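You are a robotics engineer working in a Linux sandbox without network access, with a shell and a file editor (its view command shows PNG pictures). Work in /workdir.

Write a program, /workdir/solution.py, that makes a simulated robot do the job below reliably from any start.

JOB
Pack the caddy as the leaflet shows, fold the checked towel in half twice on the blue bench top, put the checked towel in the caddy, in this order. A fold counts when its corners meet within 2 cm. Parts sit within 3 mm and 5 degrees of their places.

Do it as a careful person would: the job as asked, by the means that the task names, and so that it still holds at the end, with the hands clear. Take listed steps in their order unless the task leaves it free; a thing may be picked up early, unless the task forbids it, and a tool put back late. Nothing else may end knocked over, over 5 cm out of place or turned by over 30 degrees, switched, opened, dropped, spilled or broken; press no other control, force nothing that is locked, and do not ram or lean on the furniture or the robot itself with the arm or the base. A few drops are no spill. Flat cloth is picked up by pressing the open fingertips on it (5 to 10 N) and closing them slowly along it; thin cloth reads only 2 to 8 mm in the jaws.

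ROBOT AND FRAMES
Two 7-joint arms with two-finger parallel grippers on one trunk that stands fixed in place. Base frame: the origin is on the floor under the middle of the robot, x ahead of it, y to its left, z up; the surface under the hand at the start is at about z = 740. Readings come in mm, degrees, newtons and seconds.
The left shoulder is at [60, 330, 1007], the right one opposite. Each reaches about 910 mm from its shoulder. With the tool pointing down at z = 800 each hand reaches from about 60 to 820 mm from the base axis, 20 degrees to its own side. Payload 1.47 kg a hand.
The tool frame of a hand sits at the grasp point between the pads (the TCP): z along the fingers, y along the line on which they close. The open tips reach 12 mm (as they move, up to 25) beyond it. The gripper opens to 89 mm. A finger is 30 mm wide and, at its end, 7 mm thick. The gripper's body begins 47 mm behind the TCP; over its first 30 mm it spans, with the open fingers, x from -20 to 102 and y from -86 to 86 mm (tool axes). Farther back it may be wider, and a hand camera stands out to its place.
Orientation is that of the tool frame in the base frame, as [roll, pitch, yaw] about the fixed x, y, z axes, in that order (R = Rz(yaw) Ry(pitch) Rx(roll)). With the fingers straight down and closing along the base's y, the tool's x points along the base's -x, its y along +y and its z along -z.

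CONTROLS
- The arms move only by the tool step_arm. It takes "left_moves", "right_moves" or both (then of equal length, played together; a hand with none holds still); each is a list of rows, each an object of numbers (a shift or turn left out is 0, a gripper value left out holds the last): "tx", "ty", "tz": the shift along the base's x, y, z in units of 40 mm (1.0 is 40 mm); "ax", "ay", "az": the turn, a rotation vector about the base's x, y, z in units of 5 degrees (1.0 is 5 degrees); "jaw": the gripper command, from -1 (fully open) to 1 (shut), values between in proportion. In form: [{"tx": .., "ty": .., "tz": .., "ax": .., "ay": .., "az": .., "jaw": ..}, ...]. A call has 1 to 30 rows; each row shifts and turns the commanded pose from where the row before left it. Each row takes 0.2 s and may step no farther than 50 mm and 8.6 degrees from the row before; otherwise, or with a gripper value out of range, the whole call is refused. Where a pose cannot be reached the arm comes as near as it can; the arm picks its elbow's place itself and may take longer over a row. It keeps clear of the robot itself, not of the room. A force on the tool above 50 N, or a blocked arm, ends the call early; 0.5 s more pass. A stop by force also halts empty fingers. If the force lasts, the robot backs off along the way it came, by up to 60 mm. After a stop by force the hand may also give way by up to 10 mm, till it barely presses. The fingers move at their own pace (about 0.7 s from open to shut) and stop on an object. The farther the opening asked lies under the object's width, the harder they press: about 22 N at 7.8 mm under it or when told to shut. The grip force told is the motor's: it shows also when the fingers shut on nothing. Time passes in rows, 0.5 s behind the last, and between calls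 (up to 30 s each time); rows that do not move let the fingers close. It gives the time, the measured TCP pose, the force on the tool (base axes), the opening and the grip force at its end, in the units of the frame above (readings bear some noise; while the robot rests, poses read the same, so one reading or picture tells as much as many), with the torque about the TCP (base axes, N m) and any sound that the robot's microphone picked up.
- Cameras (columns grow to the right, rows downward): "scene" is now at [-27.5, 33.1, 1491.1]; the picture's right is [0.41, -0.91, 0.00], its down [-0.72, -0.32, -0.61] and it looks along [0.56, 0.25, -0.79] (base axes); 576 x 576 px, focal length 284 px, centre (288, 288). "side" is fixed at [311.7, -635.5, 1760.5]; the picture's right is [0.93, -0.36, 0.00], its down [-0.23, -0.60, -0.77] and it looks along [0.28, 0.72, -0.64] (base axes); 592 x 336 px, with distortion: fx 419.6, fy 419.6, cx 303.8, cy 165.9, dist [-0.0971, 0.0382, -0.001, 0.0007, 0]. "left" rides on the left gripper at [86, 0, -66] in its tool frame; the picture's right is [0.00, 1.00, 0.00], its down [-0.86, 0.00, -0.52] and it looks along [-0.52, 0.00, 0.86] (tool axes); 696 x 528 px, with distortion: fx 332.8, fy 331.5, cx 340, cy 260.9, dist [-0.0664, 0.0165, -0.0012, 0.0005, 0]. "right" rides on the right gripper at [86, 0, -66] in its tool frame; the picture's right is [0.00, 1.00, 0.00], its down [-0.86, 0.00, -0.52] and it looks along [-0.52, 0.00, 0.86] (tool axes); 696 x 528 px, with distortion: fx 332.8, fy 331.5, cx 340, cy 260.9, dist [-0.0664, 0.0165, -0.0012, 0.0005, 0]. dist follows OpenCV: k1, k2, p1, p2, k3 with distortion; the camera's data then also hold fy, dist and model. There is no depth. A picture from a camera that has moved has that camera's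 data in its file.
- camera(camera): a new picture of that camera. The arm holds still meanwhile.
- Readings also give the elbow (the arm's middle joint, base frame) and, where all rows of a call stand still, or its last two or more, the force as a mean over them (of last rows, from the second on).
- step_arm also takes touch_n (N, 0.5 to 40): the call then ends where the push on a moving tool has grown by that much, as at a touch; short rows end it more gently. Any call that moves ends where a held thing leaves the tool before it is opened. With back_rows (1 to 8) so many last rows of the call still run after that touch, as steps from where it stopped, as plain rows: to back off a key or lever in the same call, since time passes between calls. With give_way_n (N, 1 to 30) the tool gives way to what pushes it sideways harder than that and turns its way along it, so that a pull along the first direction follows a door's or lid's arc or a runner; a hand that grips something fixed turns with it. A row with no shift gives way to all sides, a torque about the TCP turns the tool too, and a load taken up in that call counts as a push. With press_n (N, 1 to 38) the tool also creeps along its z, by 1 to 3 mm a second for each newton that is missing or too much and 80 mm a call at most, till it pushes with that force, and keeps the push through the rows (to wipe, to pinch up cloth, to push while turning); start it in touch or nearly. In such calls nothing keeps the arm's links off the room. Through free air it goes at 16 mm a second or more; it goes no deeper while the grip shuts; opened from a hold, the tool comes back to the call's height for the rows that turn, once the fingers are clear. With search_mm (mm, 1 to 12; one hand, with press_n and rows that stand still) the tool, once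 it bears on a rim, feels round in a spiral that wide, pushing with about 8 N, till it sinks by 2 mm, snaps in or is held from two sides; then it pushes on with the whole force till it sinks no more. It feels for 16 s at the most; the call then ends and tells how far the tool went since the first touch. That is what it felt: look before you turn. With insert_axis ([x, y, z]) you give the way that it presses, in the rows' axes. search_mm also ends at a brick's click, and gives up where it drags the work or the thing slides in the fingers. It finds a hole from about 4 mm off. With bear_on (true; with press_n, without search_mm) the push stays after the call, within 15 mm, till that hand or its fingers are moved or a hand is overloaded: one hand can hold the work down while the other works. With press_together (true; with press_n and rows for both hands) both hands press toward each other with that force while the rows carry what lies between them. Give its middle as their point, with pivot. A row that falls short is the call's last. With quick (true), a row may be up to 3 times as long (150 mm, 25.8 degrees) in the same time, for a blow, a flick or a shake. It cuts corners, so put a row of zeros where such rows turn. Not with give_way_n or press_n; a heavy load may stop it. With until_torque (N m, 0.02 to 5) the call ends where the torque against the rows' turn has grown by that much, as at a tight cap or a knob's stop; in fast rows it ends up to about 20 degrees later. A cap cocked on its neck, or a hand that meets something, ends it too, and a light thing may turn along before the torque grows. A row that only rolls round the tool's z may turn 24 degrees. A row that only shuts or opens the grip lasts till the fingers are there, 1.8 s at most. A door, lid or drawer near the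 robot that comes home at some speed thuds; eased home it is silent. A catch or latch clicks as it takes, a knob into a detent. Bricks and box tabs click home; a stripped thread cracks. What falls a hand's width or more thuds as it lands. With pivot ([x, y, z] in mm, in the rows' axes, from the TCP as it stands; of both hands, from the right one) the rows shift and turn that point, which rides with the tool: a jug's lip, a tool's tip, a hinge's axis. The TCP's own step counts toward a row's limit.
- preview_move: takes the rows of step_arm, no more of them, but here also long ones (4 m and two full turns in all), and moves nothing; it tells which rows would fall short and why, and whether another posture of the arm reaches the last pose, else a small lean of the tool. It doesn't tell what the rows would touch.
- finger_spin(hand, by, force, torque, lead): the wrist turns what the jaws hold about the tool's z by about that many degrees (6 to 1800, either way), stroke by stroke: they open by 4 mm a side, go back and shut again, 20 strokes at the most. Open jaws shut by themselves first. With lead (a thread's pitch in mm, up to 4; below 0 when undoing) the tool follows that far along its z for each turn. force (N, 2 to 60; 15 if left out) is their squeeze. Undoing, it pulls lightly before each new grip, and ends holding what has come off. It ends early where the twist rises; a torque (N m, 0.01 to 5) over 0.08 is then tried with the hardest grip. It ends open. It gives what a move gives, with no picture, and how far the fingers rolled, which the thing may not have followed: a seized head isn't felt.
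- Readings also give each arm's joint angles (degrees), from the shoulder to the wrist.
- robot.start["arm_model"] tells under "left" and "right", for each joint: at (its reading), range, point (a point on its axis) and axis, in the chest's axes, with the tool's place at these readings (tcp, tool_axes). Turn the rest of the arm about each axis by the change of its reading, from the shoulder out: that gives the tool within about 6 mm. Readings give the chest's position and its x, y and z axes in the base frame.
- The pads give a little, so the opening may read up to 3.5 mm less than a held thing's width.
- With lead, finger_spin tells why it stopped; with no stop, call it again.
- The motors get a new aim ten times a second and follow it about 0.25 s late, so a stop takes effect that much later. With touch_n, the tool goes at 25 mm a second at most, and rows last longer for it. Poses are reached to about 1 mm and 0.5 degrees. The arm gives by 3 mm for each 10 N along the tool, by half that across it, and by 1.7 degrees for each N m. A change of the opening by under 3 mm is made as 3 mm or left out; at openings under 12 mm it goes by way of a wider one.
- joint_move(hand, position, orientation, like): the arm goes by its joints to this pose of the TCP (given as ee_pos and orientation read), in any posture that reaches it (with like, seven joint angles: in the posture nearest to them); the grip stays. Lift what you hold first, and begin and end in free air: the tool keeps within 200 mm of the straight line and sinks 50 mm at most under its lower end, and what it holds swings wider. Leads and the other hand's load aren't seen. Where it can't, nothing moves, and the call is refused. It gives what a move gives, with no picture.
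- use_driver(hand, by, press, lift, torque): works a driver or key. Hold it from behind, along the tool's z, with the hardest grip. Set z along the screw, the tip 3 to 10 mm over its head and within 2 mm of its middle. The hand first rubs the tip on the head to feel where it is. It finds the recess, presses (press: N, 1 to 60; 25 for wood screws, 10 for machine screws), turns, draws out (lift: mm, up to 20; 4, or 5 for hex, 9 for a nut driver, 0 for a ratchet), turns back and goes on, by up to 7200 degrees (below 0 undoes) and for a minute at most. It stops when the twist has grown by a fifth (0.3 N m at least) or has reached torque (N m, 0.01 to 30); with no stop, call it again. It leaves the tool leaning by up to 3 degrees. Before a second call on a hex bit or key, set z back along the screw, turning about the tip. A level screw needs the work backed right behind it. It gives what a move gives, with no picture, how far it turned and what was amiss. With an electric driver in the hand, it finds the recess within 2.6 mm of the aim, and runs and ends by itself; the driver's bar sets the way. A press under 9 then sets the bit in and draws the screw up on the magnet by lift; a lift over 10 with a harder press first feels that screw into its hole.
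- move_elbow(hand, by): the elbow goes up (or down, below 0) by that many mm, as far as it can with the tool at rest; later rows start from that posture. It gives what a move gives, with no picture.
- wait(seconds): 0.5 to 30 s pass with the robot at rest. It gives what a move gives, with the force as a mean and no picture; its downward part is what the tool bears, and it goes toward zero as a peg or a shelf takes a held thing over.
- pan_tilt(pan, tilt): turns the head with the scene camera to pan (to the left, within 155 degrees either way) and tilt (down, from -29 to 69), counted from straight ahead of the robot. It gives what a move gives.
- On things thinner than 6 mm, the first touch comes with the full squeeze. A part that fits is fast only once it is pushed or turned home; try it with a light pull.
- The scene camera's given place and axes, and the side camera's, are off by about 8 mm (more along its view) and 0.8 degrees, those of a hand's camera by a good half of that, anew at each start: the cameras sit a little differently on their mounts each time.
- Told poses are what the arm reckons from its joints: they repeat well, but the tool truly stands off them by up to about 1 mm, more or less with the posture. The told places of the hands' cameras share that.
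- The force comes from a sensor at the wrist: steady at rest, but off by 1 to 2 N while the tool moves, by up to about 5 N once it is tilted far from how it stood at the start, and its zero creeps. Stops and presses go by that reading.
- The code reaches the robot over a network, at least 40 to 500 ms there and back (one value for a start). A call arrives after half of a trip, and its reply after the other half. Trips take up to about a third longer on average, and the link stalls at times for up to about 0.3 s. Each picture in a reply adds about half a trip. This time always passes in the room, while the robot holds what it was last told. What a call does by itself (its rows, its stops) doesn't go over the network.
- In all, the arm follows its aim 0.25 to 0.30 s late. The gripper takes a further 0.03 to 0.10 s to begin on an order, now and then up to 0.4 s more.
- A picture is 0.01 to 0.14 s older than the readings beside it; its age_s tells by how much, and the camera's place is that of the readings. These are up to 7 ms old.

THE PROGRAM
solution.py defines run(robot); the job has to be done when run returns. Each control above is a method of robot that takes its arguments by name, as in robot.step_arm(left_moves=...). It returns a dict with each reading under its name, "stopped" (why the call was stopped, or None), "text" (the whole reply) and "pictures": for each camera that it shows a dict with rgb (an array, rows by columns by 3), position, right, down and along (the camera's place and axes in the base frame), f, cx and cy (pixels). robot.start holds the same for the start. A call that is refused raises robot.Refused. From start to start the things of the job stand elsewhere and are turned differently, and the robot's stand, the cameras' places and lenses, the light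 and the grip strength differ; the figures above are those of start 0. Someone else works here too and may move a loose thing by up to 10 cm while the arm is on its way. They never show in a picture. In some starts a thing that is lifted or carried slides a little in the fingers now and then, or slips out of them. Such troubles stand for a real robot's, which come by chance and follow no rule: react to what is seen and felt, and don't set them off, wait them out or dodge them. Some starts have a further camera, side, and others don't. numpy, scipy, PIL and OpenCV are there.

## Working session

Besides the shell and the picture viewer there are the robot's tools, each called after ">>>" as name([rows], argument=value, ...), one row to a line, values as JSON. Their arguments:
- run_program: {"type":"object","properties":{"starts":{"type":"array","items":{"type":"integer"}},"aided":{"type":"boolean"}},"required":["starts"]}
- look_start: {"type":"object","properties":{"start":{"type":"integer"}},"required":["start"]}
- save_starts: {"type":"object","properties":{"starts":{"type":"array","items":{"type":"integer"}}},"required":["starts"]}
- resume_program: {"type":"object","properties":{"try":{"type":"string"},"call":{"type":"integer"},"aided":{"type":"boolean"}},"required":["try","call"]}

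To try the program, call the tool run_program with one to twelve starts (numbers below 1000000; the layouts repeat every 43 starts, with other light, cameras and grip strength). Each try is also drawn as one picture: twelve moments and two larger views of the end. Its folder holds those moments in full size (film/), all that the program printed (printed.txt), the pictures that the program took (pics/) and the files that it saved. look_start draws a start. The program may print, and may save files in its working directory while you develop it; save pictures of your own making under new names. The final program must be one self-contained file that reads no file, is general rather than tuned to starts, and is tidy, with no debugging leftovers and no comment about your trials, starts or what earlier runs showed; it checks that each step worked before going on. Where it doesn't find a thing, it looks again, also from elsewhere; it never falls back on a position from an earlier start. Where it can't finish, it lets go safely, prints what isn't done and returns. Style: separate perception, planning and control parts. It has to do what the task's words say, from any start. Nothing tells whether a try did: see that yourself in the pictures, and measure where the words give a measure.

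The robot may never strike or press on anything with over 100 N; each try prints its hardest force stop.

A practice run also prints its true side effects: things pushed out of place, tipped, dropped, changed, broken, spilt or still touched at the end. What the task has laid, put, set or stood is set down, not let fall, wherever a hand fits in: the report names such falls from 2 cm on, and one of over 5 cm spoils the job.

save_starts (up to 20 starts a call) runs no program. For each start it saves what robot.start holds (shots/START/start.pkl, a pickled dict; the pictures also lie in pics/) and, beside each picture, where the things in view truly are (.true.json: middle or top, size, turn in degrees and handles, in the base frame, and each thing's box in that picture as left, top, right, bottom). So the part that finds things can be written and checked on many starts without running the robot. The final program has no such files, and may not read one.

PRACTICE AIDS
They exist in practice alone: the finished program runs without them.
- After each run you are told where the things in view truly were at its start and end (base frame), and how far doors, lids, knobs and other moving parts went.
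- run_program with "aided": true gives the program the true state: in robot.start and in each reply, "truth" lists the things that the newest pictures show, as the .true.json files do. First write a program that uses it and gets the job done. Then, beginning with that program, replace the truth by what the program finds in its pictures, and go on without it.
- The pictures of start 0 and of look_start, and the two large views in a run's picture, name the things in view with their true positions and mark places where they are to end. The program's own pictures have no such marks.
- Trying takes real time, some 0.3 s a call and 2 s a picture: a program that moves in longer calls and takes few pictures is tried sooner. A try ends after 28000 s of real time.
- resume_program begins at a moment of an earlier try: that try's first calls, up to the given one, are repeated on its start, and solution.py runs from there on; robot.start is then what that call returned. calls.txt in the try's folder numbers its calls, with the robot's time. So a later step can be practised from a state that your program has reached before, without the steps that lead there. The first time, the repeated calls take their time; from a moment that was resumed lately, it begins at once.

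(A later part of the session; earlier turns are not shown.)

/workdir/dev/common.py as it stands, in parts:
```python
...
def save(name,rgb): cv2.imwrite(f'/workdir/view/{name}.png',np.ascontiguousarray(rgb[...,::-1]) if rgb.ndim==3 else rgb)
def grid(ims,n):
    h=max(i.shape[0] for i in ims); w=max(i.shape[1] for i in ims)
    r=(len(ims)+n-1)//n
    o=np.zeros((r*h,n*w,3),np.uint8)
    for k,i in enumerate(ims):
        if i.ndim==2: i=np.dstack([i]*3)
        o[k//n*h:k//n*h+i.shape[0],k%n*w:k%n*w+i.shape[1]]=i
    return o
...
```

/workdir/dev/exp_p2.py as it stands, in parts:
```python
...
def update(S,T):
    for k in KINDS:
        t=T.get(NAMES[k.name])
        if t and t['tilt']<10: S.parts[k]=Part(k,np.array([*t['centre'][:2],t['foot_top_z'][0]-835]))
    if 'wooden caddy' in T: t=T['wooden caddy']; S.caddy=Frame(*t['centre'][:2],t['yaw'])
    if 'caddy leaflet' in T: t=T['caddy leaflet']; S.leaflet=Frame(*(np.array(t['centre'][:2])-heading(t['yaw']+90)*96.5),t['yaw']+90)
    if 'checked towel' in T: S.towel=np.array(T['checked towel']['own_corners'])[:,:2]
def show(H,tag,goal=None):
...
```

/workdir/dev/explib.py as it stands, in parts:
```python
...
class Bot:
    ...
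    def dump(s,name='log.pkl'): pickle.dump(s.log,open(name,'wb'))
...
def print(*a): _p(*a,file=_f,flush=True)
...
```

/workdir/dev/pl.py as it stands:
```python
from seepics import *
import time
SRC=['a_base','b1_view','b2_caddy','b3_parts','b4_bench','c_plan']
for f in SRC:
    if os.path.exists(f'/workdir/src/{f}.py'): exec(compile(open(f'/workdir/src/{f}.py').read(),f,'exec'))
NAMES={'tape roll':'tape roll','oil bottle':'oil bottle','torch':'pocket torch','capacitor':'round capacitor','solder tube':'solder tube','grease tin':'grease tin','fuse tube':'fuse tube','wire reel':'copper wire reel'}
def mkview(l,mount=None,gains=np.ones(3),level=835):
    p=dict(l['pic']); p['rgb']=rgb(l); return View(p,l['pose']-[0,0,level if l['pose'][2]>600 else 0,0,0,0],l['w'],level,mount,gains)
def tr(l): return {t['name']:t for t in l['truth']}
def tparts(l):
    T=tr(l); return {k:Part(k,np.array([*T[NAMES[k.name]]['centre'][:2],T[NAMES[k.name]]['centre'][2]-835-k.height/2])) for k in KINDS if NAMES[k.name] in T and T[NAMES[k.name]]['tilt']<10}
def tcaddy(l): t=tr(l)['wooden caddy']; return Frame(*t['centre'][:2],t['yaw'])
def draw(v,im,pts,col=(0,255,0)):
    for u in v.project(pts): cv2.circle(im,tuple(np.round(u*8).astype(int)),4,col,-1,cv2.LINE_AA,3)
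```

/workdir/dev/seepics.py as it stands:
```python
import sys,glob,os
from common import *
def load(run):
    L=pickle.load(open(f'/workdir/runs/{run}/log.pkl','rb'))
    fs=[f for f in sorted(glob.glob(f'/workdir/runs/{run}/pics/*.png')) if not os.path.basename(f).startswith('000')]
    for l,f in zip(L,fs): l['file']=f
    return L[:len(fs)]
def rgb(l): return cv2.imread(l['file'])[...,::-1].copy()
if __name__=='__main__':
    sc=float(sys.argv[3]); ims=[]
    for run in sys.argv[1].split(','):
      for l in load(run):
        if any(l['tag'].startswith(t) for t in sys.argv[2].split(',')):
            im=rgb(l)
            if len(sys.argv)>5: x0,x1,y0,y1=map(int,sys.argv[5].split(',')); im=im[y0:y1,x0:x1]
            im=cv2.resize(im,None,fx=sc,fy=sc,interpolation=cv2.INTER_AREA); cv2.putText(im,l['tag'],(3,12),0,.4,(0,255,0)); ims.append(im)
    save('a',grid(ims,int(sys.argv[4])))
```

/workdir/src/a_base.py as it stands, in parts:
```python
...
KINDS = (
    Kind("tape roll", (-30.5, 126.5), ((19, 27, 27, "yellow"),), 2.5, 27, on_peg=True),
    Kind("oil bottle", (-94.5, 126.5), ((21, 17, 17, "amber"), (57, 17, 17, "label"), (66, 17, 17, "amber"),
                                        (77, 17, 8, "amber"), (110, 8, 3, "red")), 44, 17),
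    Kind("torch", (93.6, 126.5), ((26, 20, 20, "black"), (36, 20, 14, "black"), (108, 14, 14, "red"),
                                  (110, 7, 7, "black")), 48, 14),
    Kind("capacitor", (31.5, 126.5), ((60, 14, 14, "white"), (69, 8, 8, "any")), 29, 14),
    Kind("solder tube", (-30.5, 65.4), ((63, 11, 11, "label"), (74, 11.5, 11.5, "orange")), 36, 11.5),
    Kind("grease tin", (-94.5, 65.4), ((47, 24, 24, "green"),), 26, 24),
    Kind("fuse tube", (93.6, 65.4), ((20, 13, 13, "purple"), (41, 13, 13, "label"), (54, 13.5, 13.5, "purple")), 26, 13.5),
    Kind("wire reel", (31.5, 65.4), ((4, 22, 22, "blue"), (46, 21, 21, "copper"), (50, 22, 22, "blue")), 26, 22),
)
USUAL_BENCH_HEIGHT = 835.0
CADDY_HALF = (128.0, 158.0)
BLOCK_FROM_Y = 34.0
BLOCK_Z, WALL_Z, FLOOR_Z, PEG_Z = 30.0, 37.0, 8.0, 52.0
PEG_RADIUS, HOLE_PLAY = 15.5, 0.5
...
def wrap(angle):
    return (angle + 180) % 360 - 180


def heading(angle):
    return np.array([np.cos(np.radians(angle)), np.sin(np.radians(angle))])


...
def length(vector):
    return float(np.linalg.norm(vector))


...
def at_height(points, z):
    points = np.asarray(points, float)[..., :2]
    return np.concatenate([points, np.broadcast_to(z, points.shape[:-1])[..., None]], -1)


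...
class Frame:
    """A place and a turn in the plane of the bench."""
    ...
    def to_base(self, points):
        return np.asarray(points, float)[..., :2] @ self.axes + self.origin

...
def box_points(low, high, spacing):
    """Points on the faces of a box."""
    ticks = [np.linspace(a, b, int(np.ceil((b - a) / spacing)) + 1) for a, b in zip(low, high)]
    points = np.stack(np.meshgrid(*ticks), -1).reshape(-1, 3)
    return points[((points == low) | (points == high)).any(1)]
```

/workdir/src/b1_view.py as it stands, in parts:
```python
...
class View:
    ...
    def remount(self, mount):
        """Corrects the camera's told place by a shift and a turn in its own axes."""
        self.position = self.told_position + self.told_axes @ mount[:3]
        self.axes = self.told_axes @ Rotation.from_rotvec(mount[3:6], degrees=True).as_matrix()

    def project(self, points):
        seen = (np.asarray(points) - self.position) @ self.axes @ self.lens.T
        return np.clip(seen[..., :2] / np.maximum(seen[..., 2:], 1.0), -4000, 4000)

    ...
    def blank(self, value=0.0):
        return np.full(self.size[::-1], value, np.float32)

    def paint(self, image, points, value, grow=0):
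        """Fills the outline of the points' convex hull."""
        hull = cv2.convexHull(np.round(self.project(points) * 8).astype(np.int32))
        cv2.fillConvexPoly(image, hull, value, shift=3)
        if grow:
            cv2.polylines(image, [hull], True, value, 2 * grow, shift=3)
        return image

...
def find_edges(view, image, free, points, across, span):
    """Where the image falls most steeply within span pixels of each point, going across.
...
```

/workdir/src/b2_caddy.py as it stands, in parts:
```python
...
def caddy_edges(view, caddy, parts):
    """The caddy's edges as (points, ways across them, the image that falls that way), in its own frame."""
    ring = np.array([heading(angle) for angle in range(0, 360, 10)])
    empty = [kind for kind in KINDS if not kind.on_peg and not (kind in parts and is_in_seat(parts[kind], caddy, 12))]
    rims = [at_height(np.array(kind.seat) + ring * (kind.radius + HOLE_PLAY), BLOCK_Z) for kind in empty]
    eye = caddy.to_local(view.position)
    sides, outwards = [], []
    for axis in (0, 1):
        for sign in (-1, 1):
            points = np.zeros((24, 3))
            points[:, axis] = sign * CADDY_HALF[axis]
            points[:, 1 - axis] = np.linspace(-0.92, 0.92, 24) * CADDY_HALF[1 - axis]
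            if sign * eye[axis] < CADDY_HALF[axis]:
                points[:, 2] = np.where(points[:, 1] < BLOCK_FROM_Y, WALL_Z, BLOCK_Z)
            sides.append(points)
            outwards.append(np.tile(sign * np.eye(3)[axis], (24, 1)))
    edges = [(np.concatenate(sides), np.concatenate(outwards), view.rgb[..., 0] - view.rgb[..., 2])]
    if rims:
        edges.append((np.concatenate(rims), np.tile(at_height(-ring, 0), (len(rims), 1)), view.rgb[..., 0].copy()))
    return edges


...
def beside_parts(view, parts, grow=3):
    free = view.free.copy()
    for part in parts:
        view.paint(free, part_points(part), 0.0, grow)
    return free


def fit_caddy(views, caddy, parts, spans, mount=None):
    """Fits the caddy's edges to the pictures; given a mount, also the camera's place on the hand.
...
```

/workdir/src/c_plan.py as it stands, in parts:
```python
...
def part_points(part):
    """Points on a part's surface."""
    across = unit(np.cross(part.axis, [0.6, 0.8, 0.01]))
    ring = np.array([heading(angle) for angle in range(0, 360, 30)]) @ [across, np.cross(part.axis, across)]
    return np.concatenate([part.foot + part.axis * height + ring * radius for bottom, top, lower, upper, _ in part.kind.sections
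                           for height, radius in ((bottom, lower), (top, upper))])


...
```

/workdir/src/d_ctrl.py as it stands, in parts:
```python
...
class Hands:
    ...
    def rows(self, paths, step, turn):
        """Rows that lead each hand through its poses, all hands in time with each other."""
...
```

>>> run_program(starts=[4,9,11,19,25,28,38,41], aided=true)

```text
start 4: the program ran to its end; ended at 42 s after 20 calls; force stops 0; side effects: none; picture: runs/022_start4/film.png
truly, at the start (base frame, mm): wooden caddy middle [476.0, 703.0, 861.0], turned -179.0 degrees; oil bottle middle [714.0, 80.0, 890.0], turned -10.0 degrees; tape roll middle [780.0, 359.0, 844.0], turned 69.0 degrees; round capacitor middle [736.0, 212.0, 869.0], turned 43.0 degrees; pocket torch middle [591.0, 428.0, 890.0], turned -106.0 degrees; grease tin middle [688.0, 464.0, 858.0], turned 16.0 degrees; solder tube middle [649.0, 10.0, 872.0], turned 116.0 degrees; copper wire reel middle [641.0, 207.0, 860.0], turned -60.0 degrees; fuse tube middle [448.0, 93.0, 862.0], turned 25.0 degrees; checked towel middle [404.0, 313.0, 836.0], its own corners [[307.0, 108.0, 836.0], [579.0, 171.0, 836.0], [494.0, 515.0, 836.0], [230.0, 457.0, 836.0]], 100% lying open; blue bench top top [635.0, 495.0, 835.0], turned -90.0 degrees; caddy top [474.0, 761.0, 843.0], turned -179.0 degrees
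truly, at the end (base frame, mm): wooden caddy middle [476.0, 703.0, 861.0], turned -179.0 degrees; oil bottle middle [714.0, 80.0, 890.0], turned -10.0 degrees; tape roll middle [780.0, 359.0, 844.0], turned 69.0 degrees; round capacitor middle [736.0, 212.0, 869.0], turned 43.0 degrees; pocket torch middle [591.0, 428.0, 890.0], turned -106.0 degrees; grease tin middle [688.0, 464.0, 858.0], turned 16.0 degrees; solder tube middle [649.0, 10.0, 872.0], turned 116.0 degrees; copper wire reel middle [641.0, 207.0, 860.0], turned -60.0 degrees; fuse tube middle [448.0, 93.0, 862.0], turned 25.0 degrees; checked towel middle [404.0, 313.0, 836.0], its own corners [[307.0, 108.0, 836.0], [579.0, 171.0, 836.0], [494.0, 515.0, 836.0], [230.0, 457.0, 836.0]], 100% lying open; blue bench top top [635.0, 495.0, 835.0], turned -90.0 degrees; caddy top [474.0, 761.0, 843.0], turned -179.0 degrees; caddy leaflet middle [761.0, 739.0, 968.0], turned -100.0 degrees; rubber foot middle [545.0, -619.0, 764.0], turned 90.0 degrees
floor 0.4 0.3 [-3.2, -32.8, -17.1, 117.4, -9.3, 94.2, 1.7]

start 9: the program ran to its end; ended at 48 s after 20 calls; force stops 0; side effects: none; picture: runs/022_start9/film.png
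truly, at the start (base frame, mm): wooden caddy middle [385.0, 573.0, 861.0], turned -76.0 degrees; oil bottle middle [514.0, -97.0, 890.0], turned 84.0 degrees; tape roll middle [552.0, 75.0, 844.0], turned -167.0 degrees; round capacitor middle [381.0, -92.0, 869.0], turned -41.0 degrees; pocket torch middle [573.0, 358.0, 890.0], turned -84.0 degrees; grease tin middle [642.0, 216.0, 858.0], turned 81.0 degrees; solder tube middle [534.0, -34.0, 872.0], turned -38.0 degrees; copper wire reel middle [682.0, 45.0, 860.0], turned 162.0 degrees; fuse tube middle [574.0, 247.0, 862.0], turned 38.0 degrees; checked towel middle [345.0, 118.0, 836.0], its own corners [[203.0, -59.0, 836.0], [482.0, -60.0, 836.0], [479.0, 294.0, 836.0], [210.0, 298.0, 836.0]], 99% lying open; blue bench top top [585.0, 345.0, 835.0], turned -90.0 degrees; caddy top [328.0, 559.0, 843.0], turned -76.0 degrees
truly, at the end (base frame, mm): wooden caddy middle [385.0, 573.0, 861.0], turned -76.0 degrees; oil bottle middle [514.0, -97.0, 890.0], turned 84.0 degrees; tape roll middle [552.0, 75.0, 844.0], turned -167.0 degrees; round capacitor middle [381.0, -92.0, 869.0], turned -41.0 degrees; pocket torch middle [573.0, 358.0, 890.0], turned -84.0 degrees; grease tin middle [642.0, 216.0, 858.0], turned 81.0 degrees; solder tube middle [534.0, -34.0, 872.0], turned -38.0 degrees; copper wire reel middle [682.0, 45.0, 860.0], turned 162.0 degrees; fuse tube middle [574.0, 247.0, 862.0], turned 38.0 degrees; checked towel middle [345.0, 118.0, 836.0], its own corners [[203.0, -59.0, 836.0], [482.0, -60.0, 836.0], [479.0, 294.0, 836.0], [210.0, 298.0, 836.0]], 99% lying open; blue bench top top [585.0, 345.0, 835.0], turned -90.0 degrees; caddy top [328.0, 559.0, 843.0], turned -76.0 degrees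; dustpan middle [-40.0, 660.0, 832.0], turned 90.0 degrees; open fan base middle [540.0, -540.0, 775.0], turned -90.0 degrees; caddy leaflet middle [768.0, 519.0, 968.0], turned -102.0 degrees; run capacitor middle [481.0, -328.0, 749.0], turned -82.0 degrees
floor 0.1 0.4 [-1.5, -33.1, -18.1, 117.4, -9.7, 94.4, 2.3]

start 11: the program ran to its end; ended at 41 s after 20 calls; force stops 0; side effects: none; picture: runs/022_start11/film.png
truly, at the start (base frame, mm): wooden caddy middle [392.0, 657.0, 861.0], turned -154.0 degrees; oil bottle middle [618.0, 53.0, 890.0], turned 4.0 degrees; tape roll middle [698.0, 380.0, 844.0], turned -95.0 degrees; round capacitor middle [583.0, 170.0, 869.0], turned 86.0 degrees; pocket torch middle [631.0, 318.0, 890.0], turned 97.0 degrees; grease tin middle [558.0, 335.0, 858.0], turned -81.0 degrees; solder tube middle [537.0, 206.0, 872.0], turned -22.0 degrees; copper wire reel middle [519.0, -26.0, 860.0], turned 65.0 degrees; fuse tube middle [633.0, 196.0, 862.0], turned -80.0 degrees; checked towel middle [323.0, 149.0, 836.0], its own corners [[177.0, -25.0, 836.0], [456.0, -32.0, 836.0], [461.0, 322.0, 836.0], [192.0, 332.0, 836.0]], 99% lying open; blue bench top top [585.0, 395.0, 835.0], turned -90.0 degrees; caddy top [366.0, 710.0, 843.0], turned -154.0 degrees; caddy leaflet middle [706.0, 651.0, 968.0], turned -90.0 degrees; open fan base middle [540.0, -490.0, 775.0], turned -90.0 degrees; run capacitor middle [480.0, -278.0, 749.0], turned -82.0 degrees
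truly, at the end (base frame, mm): wooden caddy middle [392.0, 657.0, 861.0], turned -154.0 degrees; oil bottle middle [618.0, 53.0, 890.0], turned 4.0 degrees; tape roll middle [698.0, 380.0, 844.0], turned -95.0 degrees; round capacitor middle [583.0, 170.0, 869.0], turned 86.0 degrees; pocket torch middle [631.0, 318.0, 890.0], turned 97.0 degrees; grease tin middle [558.0, 335.0, 858.0], turned -81.0 degrees; solder tube middle [537.0, 206.0, 872.0], turned -22.0 degrees; copper wire reel middle [519.0, -26.0, 860.0], turned 65.0 degrees; fuse tube middle [633.0, 196.0, 862.0], turned -80.0 degrees; checked towel middle [323.0, 149.0, 836.0], its own corners [[177.0, -25.0, 836.0], [456.0, -32.0, 836.0], [461.0, 322.0, 836.0], [192.0, 332.0, 836.0]], 99% lying open; blue bench top top [585.0, 395.0, 835.0], turned -90.0 degrees; caddy top [366.0, 710.0, 843.0], turned -154.0 degrees; caddy leaflet middle [706.0, 651.0, 968.0], turned -90.0 degrees; open fan base middle [540.0, -490.0, 775.0], turned -90.0 degrees; dustpan middle [-40.0, 710.0, 832.0], turned 90.0 degrees
floor -0.3 0.8 [-1.4, -33.1, -18.2, 117.3, -9.7, 94.3, 2.5]

start 19: the program ran to its end; ended at 37 s after 18 calls; force stops 0; side effects: none; picture: runs/022_start19/film.png
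truly, at the start (base frame, mm): wooden caddy middle [492.0, 613.0, 861.0], turned -112.0 degrees; oil bottle middle [687.0, 30.0, 890.0], turned 154.0 degrees; tape roll middle [679.0, 266.0, 844.0], turned -178.0 degrees; round capacitor middle [592.0, -94.0, 869.0], turned 115.0 degrees; pocket torch middle [633.0, 378.0, 890.0], turned -86.0 degrees; grease tin middle [702.0, 167.0, 858.0], turned 18.0 degrees; solder tube middle [516.0, -21.0, 872.0], turned 138.0 degrees; copper wire reel middle [800.0, 399.0, 860.0], turned 161.0 degrees; fuse tube middle [655.0, -74.0, 862.0], turned -55.0 degrees; checked towel middle [432.0, 210.0, 836.0], its own corners [[278.0, 43.0, 836.0], [557.0, 23.0, 836.0], [578.0, 376.0, 836.0], [309.0, 398.0, 836.0]], 100% lying open; blue bench top top [685.0, 395.0, 835.0], turned -90.0 degrees; caddy top [438.0, 635.0, 843.0], turned -112.0 degrees
truly, at the end (base frame, mm): wooden caddy middle [492.0, 613.0, 861.0], turned -112.0 degrees; oil bottle middle [687.0, 30.0, 890.0], turned 154.0 degrees; tape roll middle [679.0, 266.0, 844.0], turned -178.0 degrees; round capacitor middle [592.0, -94.0, 869.0], turned 115.0 degrees; pocket torch middle [633.0, 378.0, 890.0], turned -86.0 degrees; grease tin middle [702.0, 167.0, 858.0], turned 18.0 degrees; solder tube middle [516.0, -21.0, 872.0], turned 138.0 degrees; copper wire reel middle [800.0, 399.0, 860.0], turned 161.0 degrees; fuse tube middle [655.0, -74.0, 862.0], turned -55.0 degrees; checked towel middle [432.0, 210.0, 836.0], its own corners [[278.0, 43.0, 836.0], [557.0, 23.0, 836.0], [578.0, 376.0, 836.0], [309.0, 398.0, 836.0]], 100% lying open; blue bench top top [685.0, 395.0, 835.0], turned -90.0 degrees; caddy top [438.0, 635.0, 843.0], turned -112.0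 degrees; caddy leaflet middle [833.0, 687.0, 968.0], turned -93.0 degrees; dustpan middle [60.0, 710.0, 832.0], turned 90.0 degrees
150 there is no free way for the hand -15.197143281278159
floor -0.4 0.3 [-9.6, -31.7, -13.0, 117.2, -6.7, 94.0, -1.2]

start 25: the program ran to its end; ended at 43 s after 18 calls; force stops 0; side effects: none; picture: runs/022_start25/film.png
truly, at the start (base frame, mm): wooden caddy middle [339.0, 761.0, 861.0], turned -7.0 degrees; oil bottle middle [586.0, 236.0, 890.0], turned -72.0 degrees; tape roll middle [591.0, 137.0, 844.0], turned -91.0 degrees; round capacitor middle [542.0, 58.0, 869.0], turned 67.0 degrees; pocket torch middle [532.0, 598.0, 890.0], turned 14.0 degrees; grease tin middle [614.0, 403.0, 858.0], turned -19.0 degrees; solder tube middle [470.0, 27.0, 872.0], turned 23.0 degrees; copper wire reel middle [674.0, 75.0, 860.0], turned 77.0 degrees; fuse tube middle [655.0, 285.0, 862.0], turned -110.0 degrees; checked towel middle [347.0, 250.0, 836.0], its own corners [[241.0, 49.0, 836.0], [515.0, 101.0, 836.0], [445.0, 448.0, 836.0], [180.0, 401.0, 836.0]], 100% lying open; blue bench top top [585.0, 495.0, 835.0], turned -90.0 degrees; caddy top [332.0, 703.0, 843.0], turned -7.0 degrees; run capacitor middle [480.0, -178.0, 749.0], turned -82.0 degrees; caddy leaflet middle [701.0, 725.0, 968.0], turned -97.0 degrees; speed switch middle [560.0, -183.0, 750.0], turned -96.0 degrees; terminal block middle [640.0, -175.0, 749.0], turned -78.0 degrees
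truly, at the end (base frame, mm): wooden caddy middle [339.0, 761.0, 861.0], turned -7.0 degrees; oil bottle middle [586.0, 236.0, 890.0], turned -72.0 degrees; tape roll middle [591.0, 137.0, 844.0], turned -91.0 degrees; round capacitor middle [542.0, 58.0, 869.0], turned 67.0 degrees; pocket torch middle [532.0, 598.0, 890.0], turned 14.0 degrees; grease tin middle [614.0, 403.0, 858.0], turned -19.0 degrees; solder tube middle [470.0, 27.0, 872.0], turned 23.0 degrees; copper wire reel middle [674.0, 75.0, 860.0], turned 77.0 degrees; fuse tube middle [655.0, 285.0, 862.0], turned -110.0 degrees; checked towel middle [347.0, 250.0, 836.0], its own corners [[241.0, 49.0, 836.0], [515.0, 101.0, 836.0], [445.0, 448.0, 836.0], [180.0, 401.0, 836.0]], 100% lying open; blue bench top top [585.0, 495.0, 835.0], turned -90.0 degrees; caddy top [332.0, 703.0, 843.0], turned -7.0 degrees; caddy leaflet middle [701.0, 725.0, 968.0], turned -97.0 degrees; dustpan middle [-40.0, 810.0, 832.0], turned 90.0 degrees; open fan base middle [540.0, -390.0, 775.0], turned -90.0 degrees
150 there is no free way for the hand -35.98154472811939
floor 0.2 0.8 [-9.0, -32.1, -13.2, 117.6, -7.2, 93.7, -0.8]

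start 28: the program ran to its end; ended at 42 s after 18 calls; force stops 0; side effects: none; picture: runs/022_start28/film.png
truly, at the start (base frame, mm): wooden caddy middle [450.0, 768.0, 861.0], turned 16.0 degrees; oil bottle middle [562.0, 64.0, 890.0], turned 10.0 degrees; tape roll middle [727.0, 357.0, 844.0], turned -135.0 degrees; round capacitor middle [834.0, 382.0, 869.0], turned -100.0 degrees; pocket torch middle [587.0, 545.0, 890.0], turned -90.0 degrees; grease tin middle [637.0, 466.0, 858.0], turned -18.0 degrees; solder tube middle [507.0, -10.0, 872.0], turned 52.0 degrees; copper wire reel middle [605.0, 352.0, 860.0], turned -172.0 degrees; fuse tube middle [667.0, 135.0, 862.0], turned 172.0 degrees; checked towel middle [384.0, 288.0, 836.0], its own corners [[251.0, 104.0, 836.0], [530.0, 117.0, 836.0], [508.0, 471.0, 836.0], [239.0, 461.0, 836.0]], 99% lying open; blue bench top top [635.0, 495.0, 835.0], turned -90.0 degrees; caddy top [466.0, 712.0, 843.0], turned 16.0 degrees; run capacitor middle [531.0, -178.0, 749.0], turned -82.0 degrees
truly, at the end (base frame, mm): wooden caddy middle [450.0, 768.0, 861.0], turned 16.0 degrees; oil bottle middle [562.0, 64.0, 890.0], turned 10.0 degrees; tape roll middle [727.0, 357.0, 844.0], turned -135.0 degrees; round capacitor middle [834.0, 382.0, 869.0], turned -100.0 degrees; pocket torch middle [587.0, 545.0, 890.0], turned -90.0 degrees; grease tin middle [637.0, 466.0, 858.0], turned -18.0 degrees; solder tube middle [507.0, -10.0, 872.0], turned 52.0 degrees; copper wire reel middle [605.0, 352.0, 860.0], turned -172.0 degrees; fuse tube middle [667.0, 135.0, 862.0], turned 172.0 degrees; checked towel middle [384.0, 288.0, 836.0], its own corners [[251.0, 104.0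, 836.0], [530.0, 117.0, 836.0], [508.0, 471.0, 836.0], [239.0, 461.0, 836.0]], 99% lying open; blue bench top top [635.0, 495.0, 835.0], turned -90.0 degrees; caddy top [466.0, 712.0, 843.0], turned 16.0 degrees; caddy leaflet middle [809.0, 742.0, 968.0], turned -87.0 degrees
150 there is no free way for the hand -75.45147402399664
floor 0.5 0.8 [-2.6, -32.7, -17.5, 117.3, -9.3, 94.3, 1.7]

start 38: the program ran to its end; ended at 42 s after 19 calls; force stops 0; side effects: none; picture: runs/022_start38/film.png
truly, at the start (base frame, mm): wooden caddy middle [381.0, 634.0, 861.0], turned -131.0 degrees; oil bottle middle [537.0, 115.0, 890.0], turned 2.0 degrees; tape roll middle [538.0, 305.0, 844.0], turned 160.0 degrees; round capacitor middle [418.0, 46.0, 871.0], turned 96.0 degrees; pocket torch middle [609.0, 152.0, 890.0], turned 102.0 degrees; grease tin middle [681.0, 434.0, 858.0], turned 155.0 degrees; solder tube middle [546.0, 176.0, 872.0], turned 57.0 degrees; copper wire reel middle [689.0, 212.0, 860.0], turned 167.0 degrees; fuse tube middle [587.0, 64.0, 862.0], turned 27.0 degrees; checked towel middle [329.0, 211.0, 836.0], its own corners [[193.0, 30.0, 836.0], [468.0, 39.0, 843.0], [458.0, 390.0, 836.0], [189.0, 388.0, 836.0]], 98% lying open; blue bench top top [585.0, 445.0, 835.0], turned -90.0 degrees; caddy top [337.0, 672.0, 843.0], turned -131.0 degrees; open fan base middle [540.0, -440.0, 775.0], turned -90.0 degrees; run capacitor middle [481.0, -228.0, 749.0], turned -82.0 degrees
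truly, at the end (base frame, mm): wooden caddy middle [381.0, 634.0, 861.0], turned -131.0 degrees; oil bottle middle [537.0, 115.0, 890.0], turned 2.0 degrees; tape roll middle [538.0, 305.0, 844.0], turned 160.0 degrees; round capacitor middle [418.0, 46.0, 871.0], turned 96.0 degrees; pocket torch middle [609.0, 152.0, 890.0], turned 102.0 degrees; grease tin middle [681.0, 434.0, 858.0], turned 155.0 degrees; solder tube middle [546.0, 176.0, 872.0], turned 57.0 degrees; copper wire reel middle [689.0, 212.0, 860.0], turned 167.0 degrees; fuse tube middle [587.0, 64.0, 862.0], turned 27.0 degrees; checked towel middle [329.0, 211.0, 836.0], its own corners [[193.0, 30.0, 836.0], [468.0, 39.0, 843.0], [458.0, 390.0, 836.0], [189.0, 388.0, 836.0]], 98% lying open; blue bench top top [585.0, 445.0, 835.0], turned -90.0 degrees; caddy top [337.0, 672.0, 843.0], turned -131.0 degrees; caddy leaflet middle [735.0, 719.0, 968.0], turned -91.0 degrees; dustpan middle [-40.0, 760.0, 832.0], turned 90.0 degrees; open fan base middle [540.0, -440.0, 775.0], turned -90.0 degrees
floor -0.3 0.5 [2.3, -33.7, -20.4, 117.3, -11.3, 94.7, 4.0]

start 41: the program ran to its end; ended at 42 s after 20 calls; force stops 0; side effects: none; picture: runs/022_start41/film.png
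truly, at the start (base frame, mm): wooden caddy middle [336.0, 610.0, 861.0], turned -174.0 degrees; oil bottle middle [397.0, -10.0, 890.0], turned -170.0 degrees; tape roll middle [614.0, 209.0, 844.0], turned 52.0 degrees; round capacitor middle [565.0, -67.0, 869.0], turned -178.0 degrees; pocket torch middle [540.0, 417.0, 890.0], turned 156.0 degrees; grease tin middle [621.0, 455.0, 858.0], turned -47.0 degrees; solder tube middle [721.0, 208.0, 872.0], turned -5.0 degrees; copper wire reel middle [690.0, 288.0, 860.0], turned 2.0 degrees; fuse tube middle [542.0, 121.0, 862.0], turned 12.0 degrees; checked towel middle [361.0, 195.0, 836.0], its own corners [[221.0, 16.0, 836.0], [500.0, 18.0, 836.0], [494.0, 372.0, 836.0], [224.0, 373.0, 836.0]], 99% lying open; blue bench top top [585.0, 395.0, 835.0], turned -90.0 degrees; caddy top [330.0, 668.0, 843.0], turned -174.0 degrees
truly, at the end (base frame, mm): wooden caddy middle [336.0, 610.0, 861.0], turned -174.0 degrees; oil bottle middle [397.0, -10.0, 890.0], turned -170.0 degrees; tape roll middle [614.0, 209.0, 844.0], turned 52.0 degrees; round capacitor middle [565.0, -67.0, 869.0], turned -178.0 degrees; pocket torch middle [540.0, 417.0, 890.0], turned 156.0 degrees; grease tin middle [621.0, 455.0, 858.0], turned -47.0 degrees; solder tube middle [721.0, 208.0, 872.0], turned -5.0 degrees; copper wire reel middle [690.0, 288.0, 860.0], turned 2.0 degrees; fuse tube middle [542.0, 121.0, 862.0], turned 12.0 degrees; checked towel middle [361.0, 195.0, 836.0], its own corners [[221.0, 16.0, 836.0], [500.0, 18.0, 836.0], [494.0, 372.0, 836.0], [224.0, 373.0, 836.0]], 99% lying open; blue bench top top [585.0, 395.0, 835.0], turned -90.0 degrees; caddy top [330.0, 668.0, 843.0], turned -174.0 degrees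; dustpan middle [-40.0, 710.0, 832.0], turned 90.0 degrees; open fan base middle [540.0, -490.0, 775.0], turned -90.0 degrees
floor 0.3 0.3 [-2.1, -33.0, -17.8, 117.5, -9.4, 94.2, 2.2]
```

```bash
cd /workdir/dev; cat > t_cad.py <<'E'
from pl import *
M=pickle.load(open('mounts.pkl','rb')); rows=[]; R={}
for run in ['022_start%d'%s for s in (4,9,11,19,25,28,38,41)]:
    L=load(run); c=tcaddy(L[0]); t0=time.time()
    ls=[L[0]]+[l for l in L if l['tag']=='calib']
    vs=[mkview(l) for l in ls]
    c1,dz,m,q=fit_caddy(vs,c,{},(20,14,10,6),np.zeros(6))
    vs=[mkview(l,m) for l in ls]
    c1,dz,m,q=fit_caddy(vs,c1,{},(6,4,3,2),m); M[run]=m
    one=[]
    for v in vs:
        c2,dz2,_,q2=fit_caddy([v],c1,{},(6,3,2)); one.append('%.1f/%.1f/%.2f'%(length(c2.to_base((0,95))-c1.to_base((0,95))),dz2,q2))
        for j,(p,a,im) in enumerate(caddy_edges(v,c2,{})):
            P=at_height(c2.to_base(p),p[:,2]+dz2); A=at_height(a[:,:2]@c2.axes,0)
            px,n,f,_=find_edges(v,im,v.free,P,A,4); s=((v.project(P+A)-v.project(P))*n).sum(1); r=((px-v.project(P))*n).sum(1)/s
            for i in np.where(f)[0]: rows.append((j,i,p[i,2],r[i],*a[i,:2],p[i,1]))
    print(run,np.round([c1.x-c.x,c1.y-c.y,c1.yaw-c.yaw,dz],1),m.round(1),round(q,2),*one)
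pickle.dump(M,open('mounts.pkl','wb'))
r=np.array(rows)
for s in range(4):
    for z in (0,30,37):
        k=(r[:,0]==0)&(r[:,1]//24==s)&(r[:,2]==z)
        if k.sum(): print('side',s,z,k.sum(),np.percentile(r[k,3],[25,50,75]).round(1))
for h in range(7):
    k=(r[:,0]==1)&(r[:,1]//36==h)&(abs(r[:,3])<1.5); print(KINDS[h+1].name,np.linalg.lstsq(np.c_[r[k,4:6],-np.ones(k.sum())],r[k,3],rcond=None)[0].round(2))
E
python t_cad.py; grep -h "^\[" ../runs/022_start*/log.txt | sed -n 2,4p | cut -c1-120
```

```text
022_start4 [-1.2  0.3  0.4 -1.5] [ 1.2 -6.4 -5.8 -0.3 -0.2 -0.3] 0.76 0.1/-0.2/0.88 0.1/-1.5/0.71 0.1/-1.7/0.77 0.1/-1.5/0.79 0.3/-1.4/0.72
022_start9 [-0.5 -0.5  0.5 -0.9] [ 4.1  2.3 -5.6 -0.   0.  -0. ] 0.82 0.3/0.5/0.85 0.1/-0.5/0.81 0.2/-0.9/0.90 0.2/-1.1/0.87 0.1/-1.0/0.88
022_start11 [-2.2  0.4  0.1 -1.7] [-0.6 -2.3 -1.1 -0.4 -0.5 -0.1] 0.74 0.3/0.1/0.80 0.1/-1.7/0.70 0.1/-1.7/0.76 0.1/-1.8/0.68 0.2/-1.7/0.70
022_start19 [-1.6 -0.7  0.4 -2. ] [ 0.9  0.4 -6.  -0.  -0.4 -0.1] 0.8 0.1/-1.6/0.86 0.1/-2.3/0.74 0.1/-2.4/0.82 0.1/-1.6/0.82
022_start25 [ 1.   0.2  0.1 -1.5] [-1.7 -1.9 -1.  -0.3 -0.  -0.3] 0.81 0.2/-1.2/0.91 0.2/-1.6/0.84 0.2/-1.3/0.86 0.1/-1.5/0.77
022_start28 [ 1.   0.2 -0.2 -0.3] [-2.2 -0.8  1.7 -0.6 -0.4  0.4] 0.81 0.1/-0.1/0.92 0.0/-0.3/0.84 0.1/-0.2/0.81 0.0/-0.4/0.74
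022_start38 [-1.3  0.4  0.3 -1.3] [ 5.2  1.1  5.7  0.5 -0.2  0.1] 0.81 0.2/-0.5/0.86 0.1/-1.1/0.80 0.0/-1.3/0.82 0.2/-1.4/0.83 0.2/-1.1/0.85
022_start41 [-0.4 -0.2 -0.  -0.6] [-2.7  2.  10.3  0.2  0.3 -0.5] 0.74 0.4/0.2/0.77 0.0/-0.6/0.69 0.0/-0.5/0.81 0.1/-0.8/0.73 0.1/-0.8/0.78
side 0 30 275 [0.4 0.5 0.7]
side 0 37 210 [0.7 1.4 2. ]
side 1 30 267 [-0.3 -0.2 -0.1]
side 1 37 254 [0.3 0.6 1.2]
side 2 37 249 [0.1 0.3 2.7]
side 3 0 77 [0.1 0.1 0.3]
side 3 30 696 [0.5 0.6 0.8]
oil bottle [ 0.11 -0.16  0.01]
torch [-0.07 -0.09  0.07]
capacitor [ 0.01 -0.14  0.05]
solder tube [ 0.01  0.08 -0.46]
grease tin [0.1  0.09 0.  ]
fuse tube [-0.07  0.03 -0.43]
wire reel [-0.01  0.09  0.07]
[-24.1, 269.8, 1285.9] [-24.1, 269.8, 1285.9] 12.0
[-109.9, 251.0, 1238.0] [-109.9, 251.0, 1238.0] 14.6
[-74.1, 240.0, 1256.9] [-34.2, 314.1, 1289.1] 18.5
```

```bash
cd /workdir/dev; sed -i 's/ring \* (kind.radius + HOLE_PLAY)/ring * (kind.profile[0][1] + HOLE_PLAY)/' ../src/b2_caddy.py; cat > t_dim.py <<'E'
from pl import *
M=pickle.load(open('mounts.pkl','rb')); D=[]; x0=[]
for run in ['022_start%d'%s for s in (4,9,11,19,25,28,38,41)]:
    L=load(run); c=tcaddy(L[0]); m=M[run]
    vs=[mkview(l,m) for l in [L[0]]+[l for l in L if l['tag']=='calib']]
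    c1,dz,m,q=fit_caddy(vs,c,{},(6,4,3,2),m); x0+=[c1.x,c1.y,c1.yaw,*m]; obs=[]
    for v in vs:
        for j,(p,a,im) in enumerate(caddy_edges(v,c1,{})):
            P=at_height(c1.to_base(p),p[:,2]+dz); A=at_height(a[:,:2]@c1.axes,0)
            px,n,f,_=find_edges(v,im,v.free,P,A,5); i=np.where(f)[0]; obs.append((v,j,i,p[i],a[i],px[i],n[i]))
    D.append((c,obs))
def res(x,sp=False):
    g=x[72:]; R=[]; K=[]
    for s,(c,obs) in enumerate(D):
        y=x[9*s:9*s+9]; F=Frame(*y[:3]); R.append([(F.x-c.x),(F.y-c.y)]); K.append([-1,-1])
        for v,j,i,p,a,px,n in obs:
            v.remount(y[3:]); q=p.copy()
            if j==0:
                side=i//24; q+=a*np.where(side<2,np.where(p[:,1]<34,g[0],g[1]),np.where(side==2,g[2],g[3]))[:,None]; q[:,2]+=np.where(p[:,2]==37,g[4],np.where(p[:,2]==30,g[5],0)); K.append(side*100+p[:,2])
            else: q[:,:2]+=g[7:21].reshape(7,2)[i//36]-a[:,:2]*g[6]; q[:,2]+=g[5]; K.append(i*0+999)
            R.append(((v.project(at_height(F.to_base(q),q[:,2]))-px)*n).sum(1))
    R.append(g[7:]*.3); K.append(g[7:]*0-1)
    return (np.concatenate(R),np.concatenate(K)) if sp else np.concatenate(R)
s=least_squares(res,np.r_[x0,np.zeros(21)],loss='cauchy',f_scale=.5,max_nfev=25); g=s.x[72:]
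print('wallx,blockx,y-,y+,wallz,blockz,dr',g[:7].round(2)); print((np.array([k.seat for k in KINDS[1:]])+g[7:].reshape(7,2)).round(2).tolist())
r,K=res(s.x,True)
for k in np.unique(K): print(k,(K==k).sum(),np.percentile(r[K==k],[10,25,50,75,90]).round(1))
E
python t_dim.py; python - <<'E'
from pl import *
L=load('022_start41'); M=pickle.load(open('mounts.pkl','rb'))
save('a',grid([rgb(l)[:420,60:640] for l in L if l['tag']=='calib'][1:3],2))
E
```

```text
wallx,blockx,y-,y+,wallz,blockz,dr [ 0.21  0.34  0.23  0.4   1.23 -1.16  0.09]
[[-94.13, 126.13], [94.06, 126.14], [31.96, 126.12], [-30.13, 65.14], [-94.15, 65.17], [94.06, 65.08], [31.93, 65.15]]
-1.0 30 [-0.5 -0.1  0.   0.1  0.5]
30.0 282 [-0.3 -0.2 -0.   0.2  0.4]
37.0 272 [-0.3 -0.2 -0.   0.1  0.3]
130.0 270 [-0.3 -0.2 -0.   0.1  0.3]
137.0 263 [-0.3 -0.2  0.   0.1  0.2]
237.0 256 [-0.4 -0.1 -0.   0.1  0.3]
300.0 80 [0.2 0.3 0.6 0.8 1.1]
330.0 716 [-0.3 -0.2 -0.1  0.1  0.3]
999.0 9106 [-0.3 -0.2 -0.   0.1  0.3]
```

View /workdir/view/a.png

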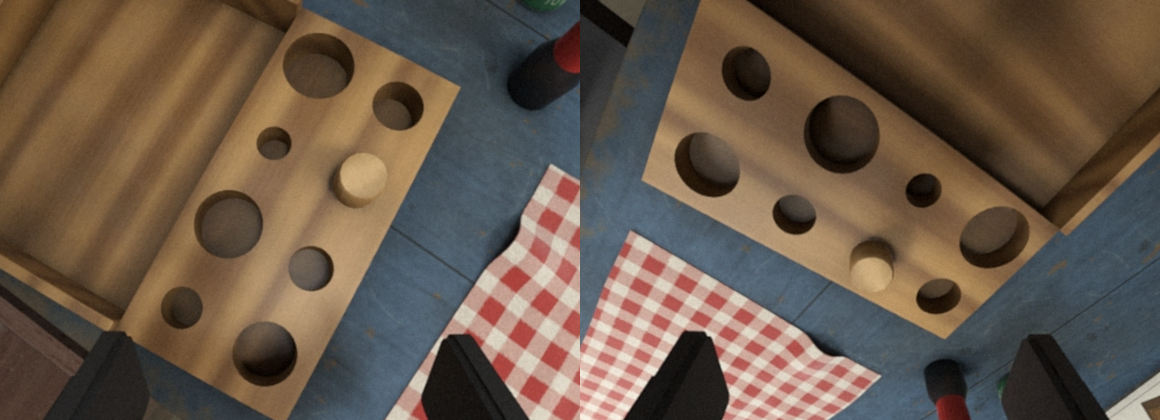

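```bash
cd /workdir/src; python - <<'E'
s=open('a_base.py').read()
for a,b in (("(-30.5, 126.5)","(-30.1, 126.1)"),("(-94.5, 126.5)","(-94.1, 126.1)"),("(93.6, 126.5)","(94.1, 126.1)"),("(31.5, 126.5)","(32.0, 126.1)"),("(-30.5, 65.4)","(-30.1, 65.1)"),("(-94.5, 65.4)","(-94.1, 65.1)"),("(93.6, 65.4)","(94.1, 65.1)"),("(31.5, 65.4)","(32.0, 65.1)"),("(128.0, 158.0)","(128.3, 158.3)"),("30.0, 37.0, 8.0","30.0, 39.5, 8.0")): s=s.replace(a,b)
open('a_base.py','w').write(s)
E
cd ../dev; cat > t_col.py <<'E'
from pl import *
M=pickle.load(open('mounts.pkl','rb'))
def gains_of(vs):
    px=np.concatenate([v.rgb[::4,::4][v.free[::4,::4]>0] for v in vs]); k=(px[:,2]>px[:,0]*1.2)&(px[:,2]>px[:,1]*1.03)
    return np.array([66,92,118])/np.median(px[k],0)
def render(v,part):
    lab=v.blank(); secs=part.kind.sections; eye=(v.position-part.foot)@part.axis; pts=part_points(part).reshape(len(secs),-1,3)
    for i in sorted(range(len(secs)),key=lambda i:-abs((secs[i][0]+secs[i][1])/2-eye)): v.paint(lab,pts[i],i+1)
    if part.kind.on_peg: v.paint(lab,part.foot+part.axis*19+at_height([heading(a)*21 for a in range(0,360,30)],0),0)
    return lab
D={}; G={}
def add(n,px,run):
    if len(px): D.setdefault(n,[]).append(px[np.random.default_rng(0).integers(len(px),size=min(len(px),150))])
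if __name__=='__main__':
  for run in M:
    L=load(run); g=gains_of([mkview(l) for l in L[:3]]); G[run]=g
    if run in('021_start0','021_start5','021_start21'): continue
    for l in L:
        if l['tag'][:4] not in('surv','cali','hove','abov','afte'): continue
        v=mkview(l,M[run],g); im=v.rgb*g; P=tparts(l); T=tr(l); fr=beside_parts(v,P.values(),8)
        for k,p in P.items():
            if k.name=='oil bottle' and 0: continue
            lab=render(v,p); f=beside_parts(v,[q for q in P.values() if q is not p])
            for i,s in enumerate(k.sections):
                m=cv2.erode(((lab==i+1)&(f>0)).astype(np.uint8),np.ones((7,7)))>0
                add(s[4]+' '+k.name[:4],im[m],run)
        if 'wooden caddy' in T: c=tcaddy(l); add('wood',im[(v.paint(v.blank(),at_height(c.to_base(box_points((-115,-145,0),(115,145,0),400)),30),1)*fr)>0],run)
        if 'checked towel' in T:
            c=np.array(T['checked towel']['own_corners'])-[0,0,835]; c=c.mean(0)+(c-c.mean(0))*.9; add('towel',im[(v.paint(v.blank(),c,1)*fr)>0],run)
        if l['tag']=='survey' and abs(l['pose'][1]-270)<60: px=im[v.free>0]; add('bench',px[(px[:,2]>px[:,0]*1.15)&(px[:,2]>px[:,1])],run); add('gbench',px[(px[:,1]>px[:,0]*1.1)&(px[:,2]<px[:,1])],run)
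    print(run,g.round(2))
  pickle.dump(G,open('gains.pkl','wb'))
  ims=[]
  for n in sorted(D):
    if n.startswith('any'): continue
    px=np.concatenate(D[n]).astype(np.float32); h=cv2.cvtColor(px[None]+3,cv2.COLOR_RGB2HSV)[0]; im=np.full((200,360,3),255,np.uint8)
    for x in range(0,360,30): im[:,x]=220
    for y in range(0,200,40): im[y]=220
    for p,q in zip(px,h): cv2.circle(im,(int((q[0]+60)%360),199-int(q[1]*199)),1,tuple(map(int,p.clip(0,235))),-1)
    cv2.putText(im,n+' V%d-%d-%d'%tuple(np.percentile(h[:,2],[3,50,97])),(150,12),0,.45,(0,0,0)); im[-1]=0; im[:,-1]=0; ims.append(im)
  save('a',grid(ims,4))
E
python t_col.py | tr '\n' ' '
```

```text
021_start2 [0.87 1.06 1.23] 021_start8 [0.59 0.67 0.75] 021_start30 [0.79 0.95 1.07] 022_start4 [0.94 1.08 1.17] 022_start9 [1.02 1.17 1.3 ] 022_start11 [0.82 0.93 1.06] 022_start19 [0.86 1.   1.1 ] 022_start25 [0.99 1.15 1.32] 022_start28 [0.83 0.93 1.02] 022_start38 [0.8  0.93 1.03] 022_start41 [0.91 1.04 1.18] 
```

View /workdir/view/a.png

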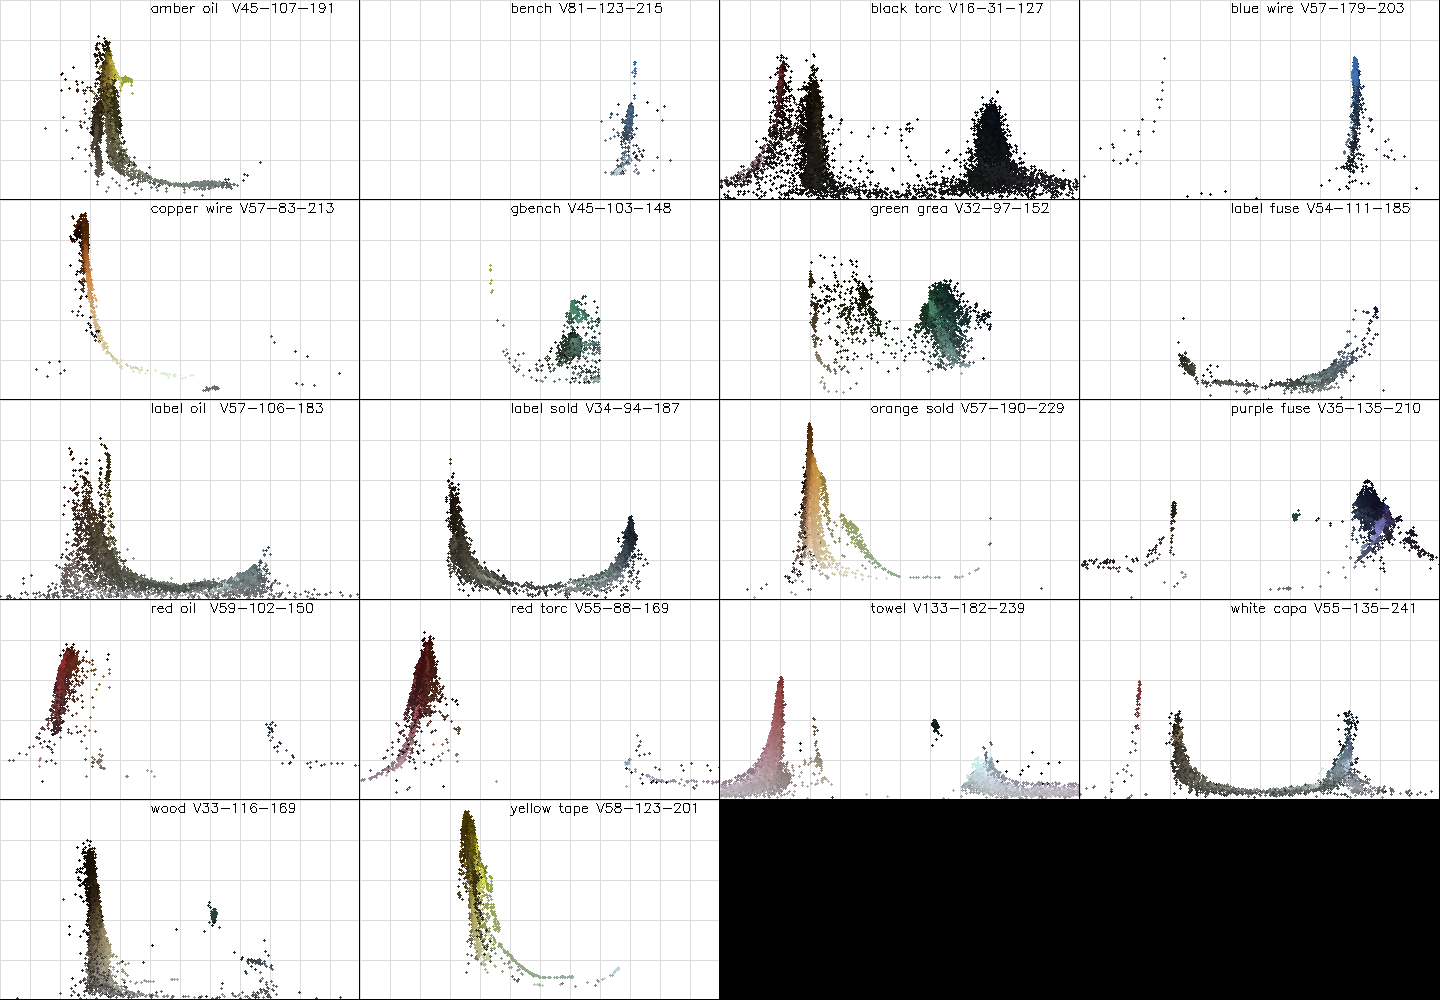

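```bash
cd /workdir/dev; sed -i 's/\[66,92,118\]/[74,92,108]/' t_col.py; python - <<'E'
s=open('t_col.py').read()
s=s[:s.index("  ims=[]")]+'''  for n in sorted(D):
    if n.startswith('any'): continue
    px=np.concatenate(D[n]).astype(np.float32); h=cv2.cvtColor(px[None]+3,cv2.COLOR_RGB2HSV)[0]
    if n=='towel': A={'towel red':h[h[:,1]>.4],'towel white':h[h[:,2]/np.median(h[:,2])-h[:,1]>.9]}
    else: A={n:h}
    for n,h in A.items():
        m=np.degrees(np.angle(np.exp(1j*np.radians(h[:,0])).sum())); H=wrap(h[:,0]-m)+m
        print('%-12s'%n,'H',*np.percentile(H,[5,20,50,80,95]).astype(int),'S',*(100*np.percentile(h[:,1],[5,20,50,80,95])).astype(int),'V',*np.percentile(h[:,2],[5,20,50,80,95]).astype(int))
'''
s=s.replace("    print(run,g.round(2))\n","").replace("not in('surv','cali','hove','abov','afte')","not in('surv','cali','hove')")
open('t_col.py','w').write(s)
E
python t_col.py
```

```text
amber oil    H 40 43 44 45 53 S 42 62 70 72 73 V 52 81 169 203 221
bench        H -155 -153 -151 -150 -149 S 20 26 30 33 34 V 82 98 112 126 138
black torc   H -170 -152 -140 -22 25 S 2 5 12 22 30 V 17 21 27 34 51
blue wire    H -147 -146 -145 -145 -143 S 38 53 58 61 62 V 68 132 167 176 184
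copper wire  H 21 22 22 23 25 S 64 78 81 84 87 V 73 82 94 136 226
gbench       H 103 113 123 136 155 S 16 17 20 24 40 V 49 82 103 124 145
green grea   H 134 137 139 149 157 S 22 35 39 44 47 V 44 60 114 143 149
label fuse   H 39 52 66 82 141 S 3 6 7 9 14 V 68 87 114 137 175
label oil    H 20 29 45 62 80 S 5 7 10 17 24 V 104 120 142 167 194
label sold   H 42 54 70 205 212 S 3 6 8 13 20 V 45 67 123 155 185
orange sold  H 25 27 29 30 55 S 33 46 63 72 75 V 119 173 228 241 256
purple fuse  H -131 -116 -103 -101 -99 S 21 30 34 37 41 V 35 50 132 165 190
red oil      H 1 2 3 3 6 S 58 67 69 71 73 V 87 113 132 157 170
red torc     H -1 0 1 2 4 S 56 62 66 70 72 V 70 80 107 142 176
towel red    H 1 2 3 4 6 S 41 46 53 61 64 V 143 164 177 187 197
towel white  H 9 14 25 40 51 S 4 7 10 17 21 V 208 216 225 235 251
white capa   H 20 64 123 185 205 S 1 2 3 5 11 V 82 109 138 175 214
wood         H 27 28 30 32 34 S 29 38 45 49 55 V 59 94 129 157 181
yellow tape  H 45 45 46 47 49 S 59 73 79 83 86 V 67 89 131 181 220
```

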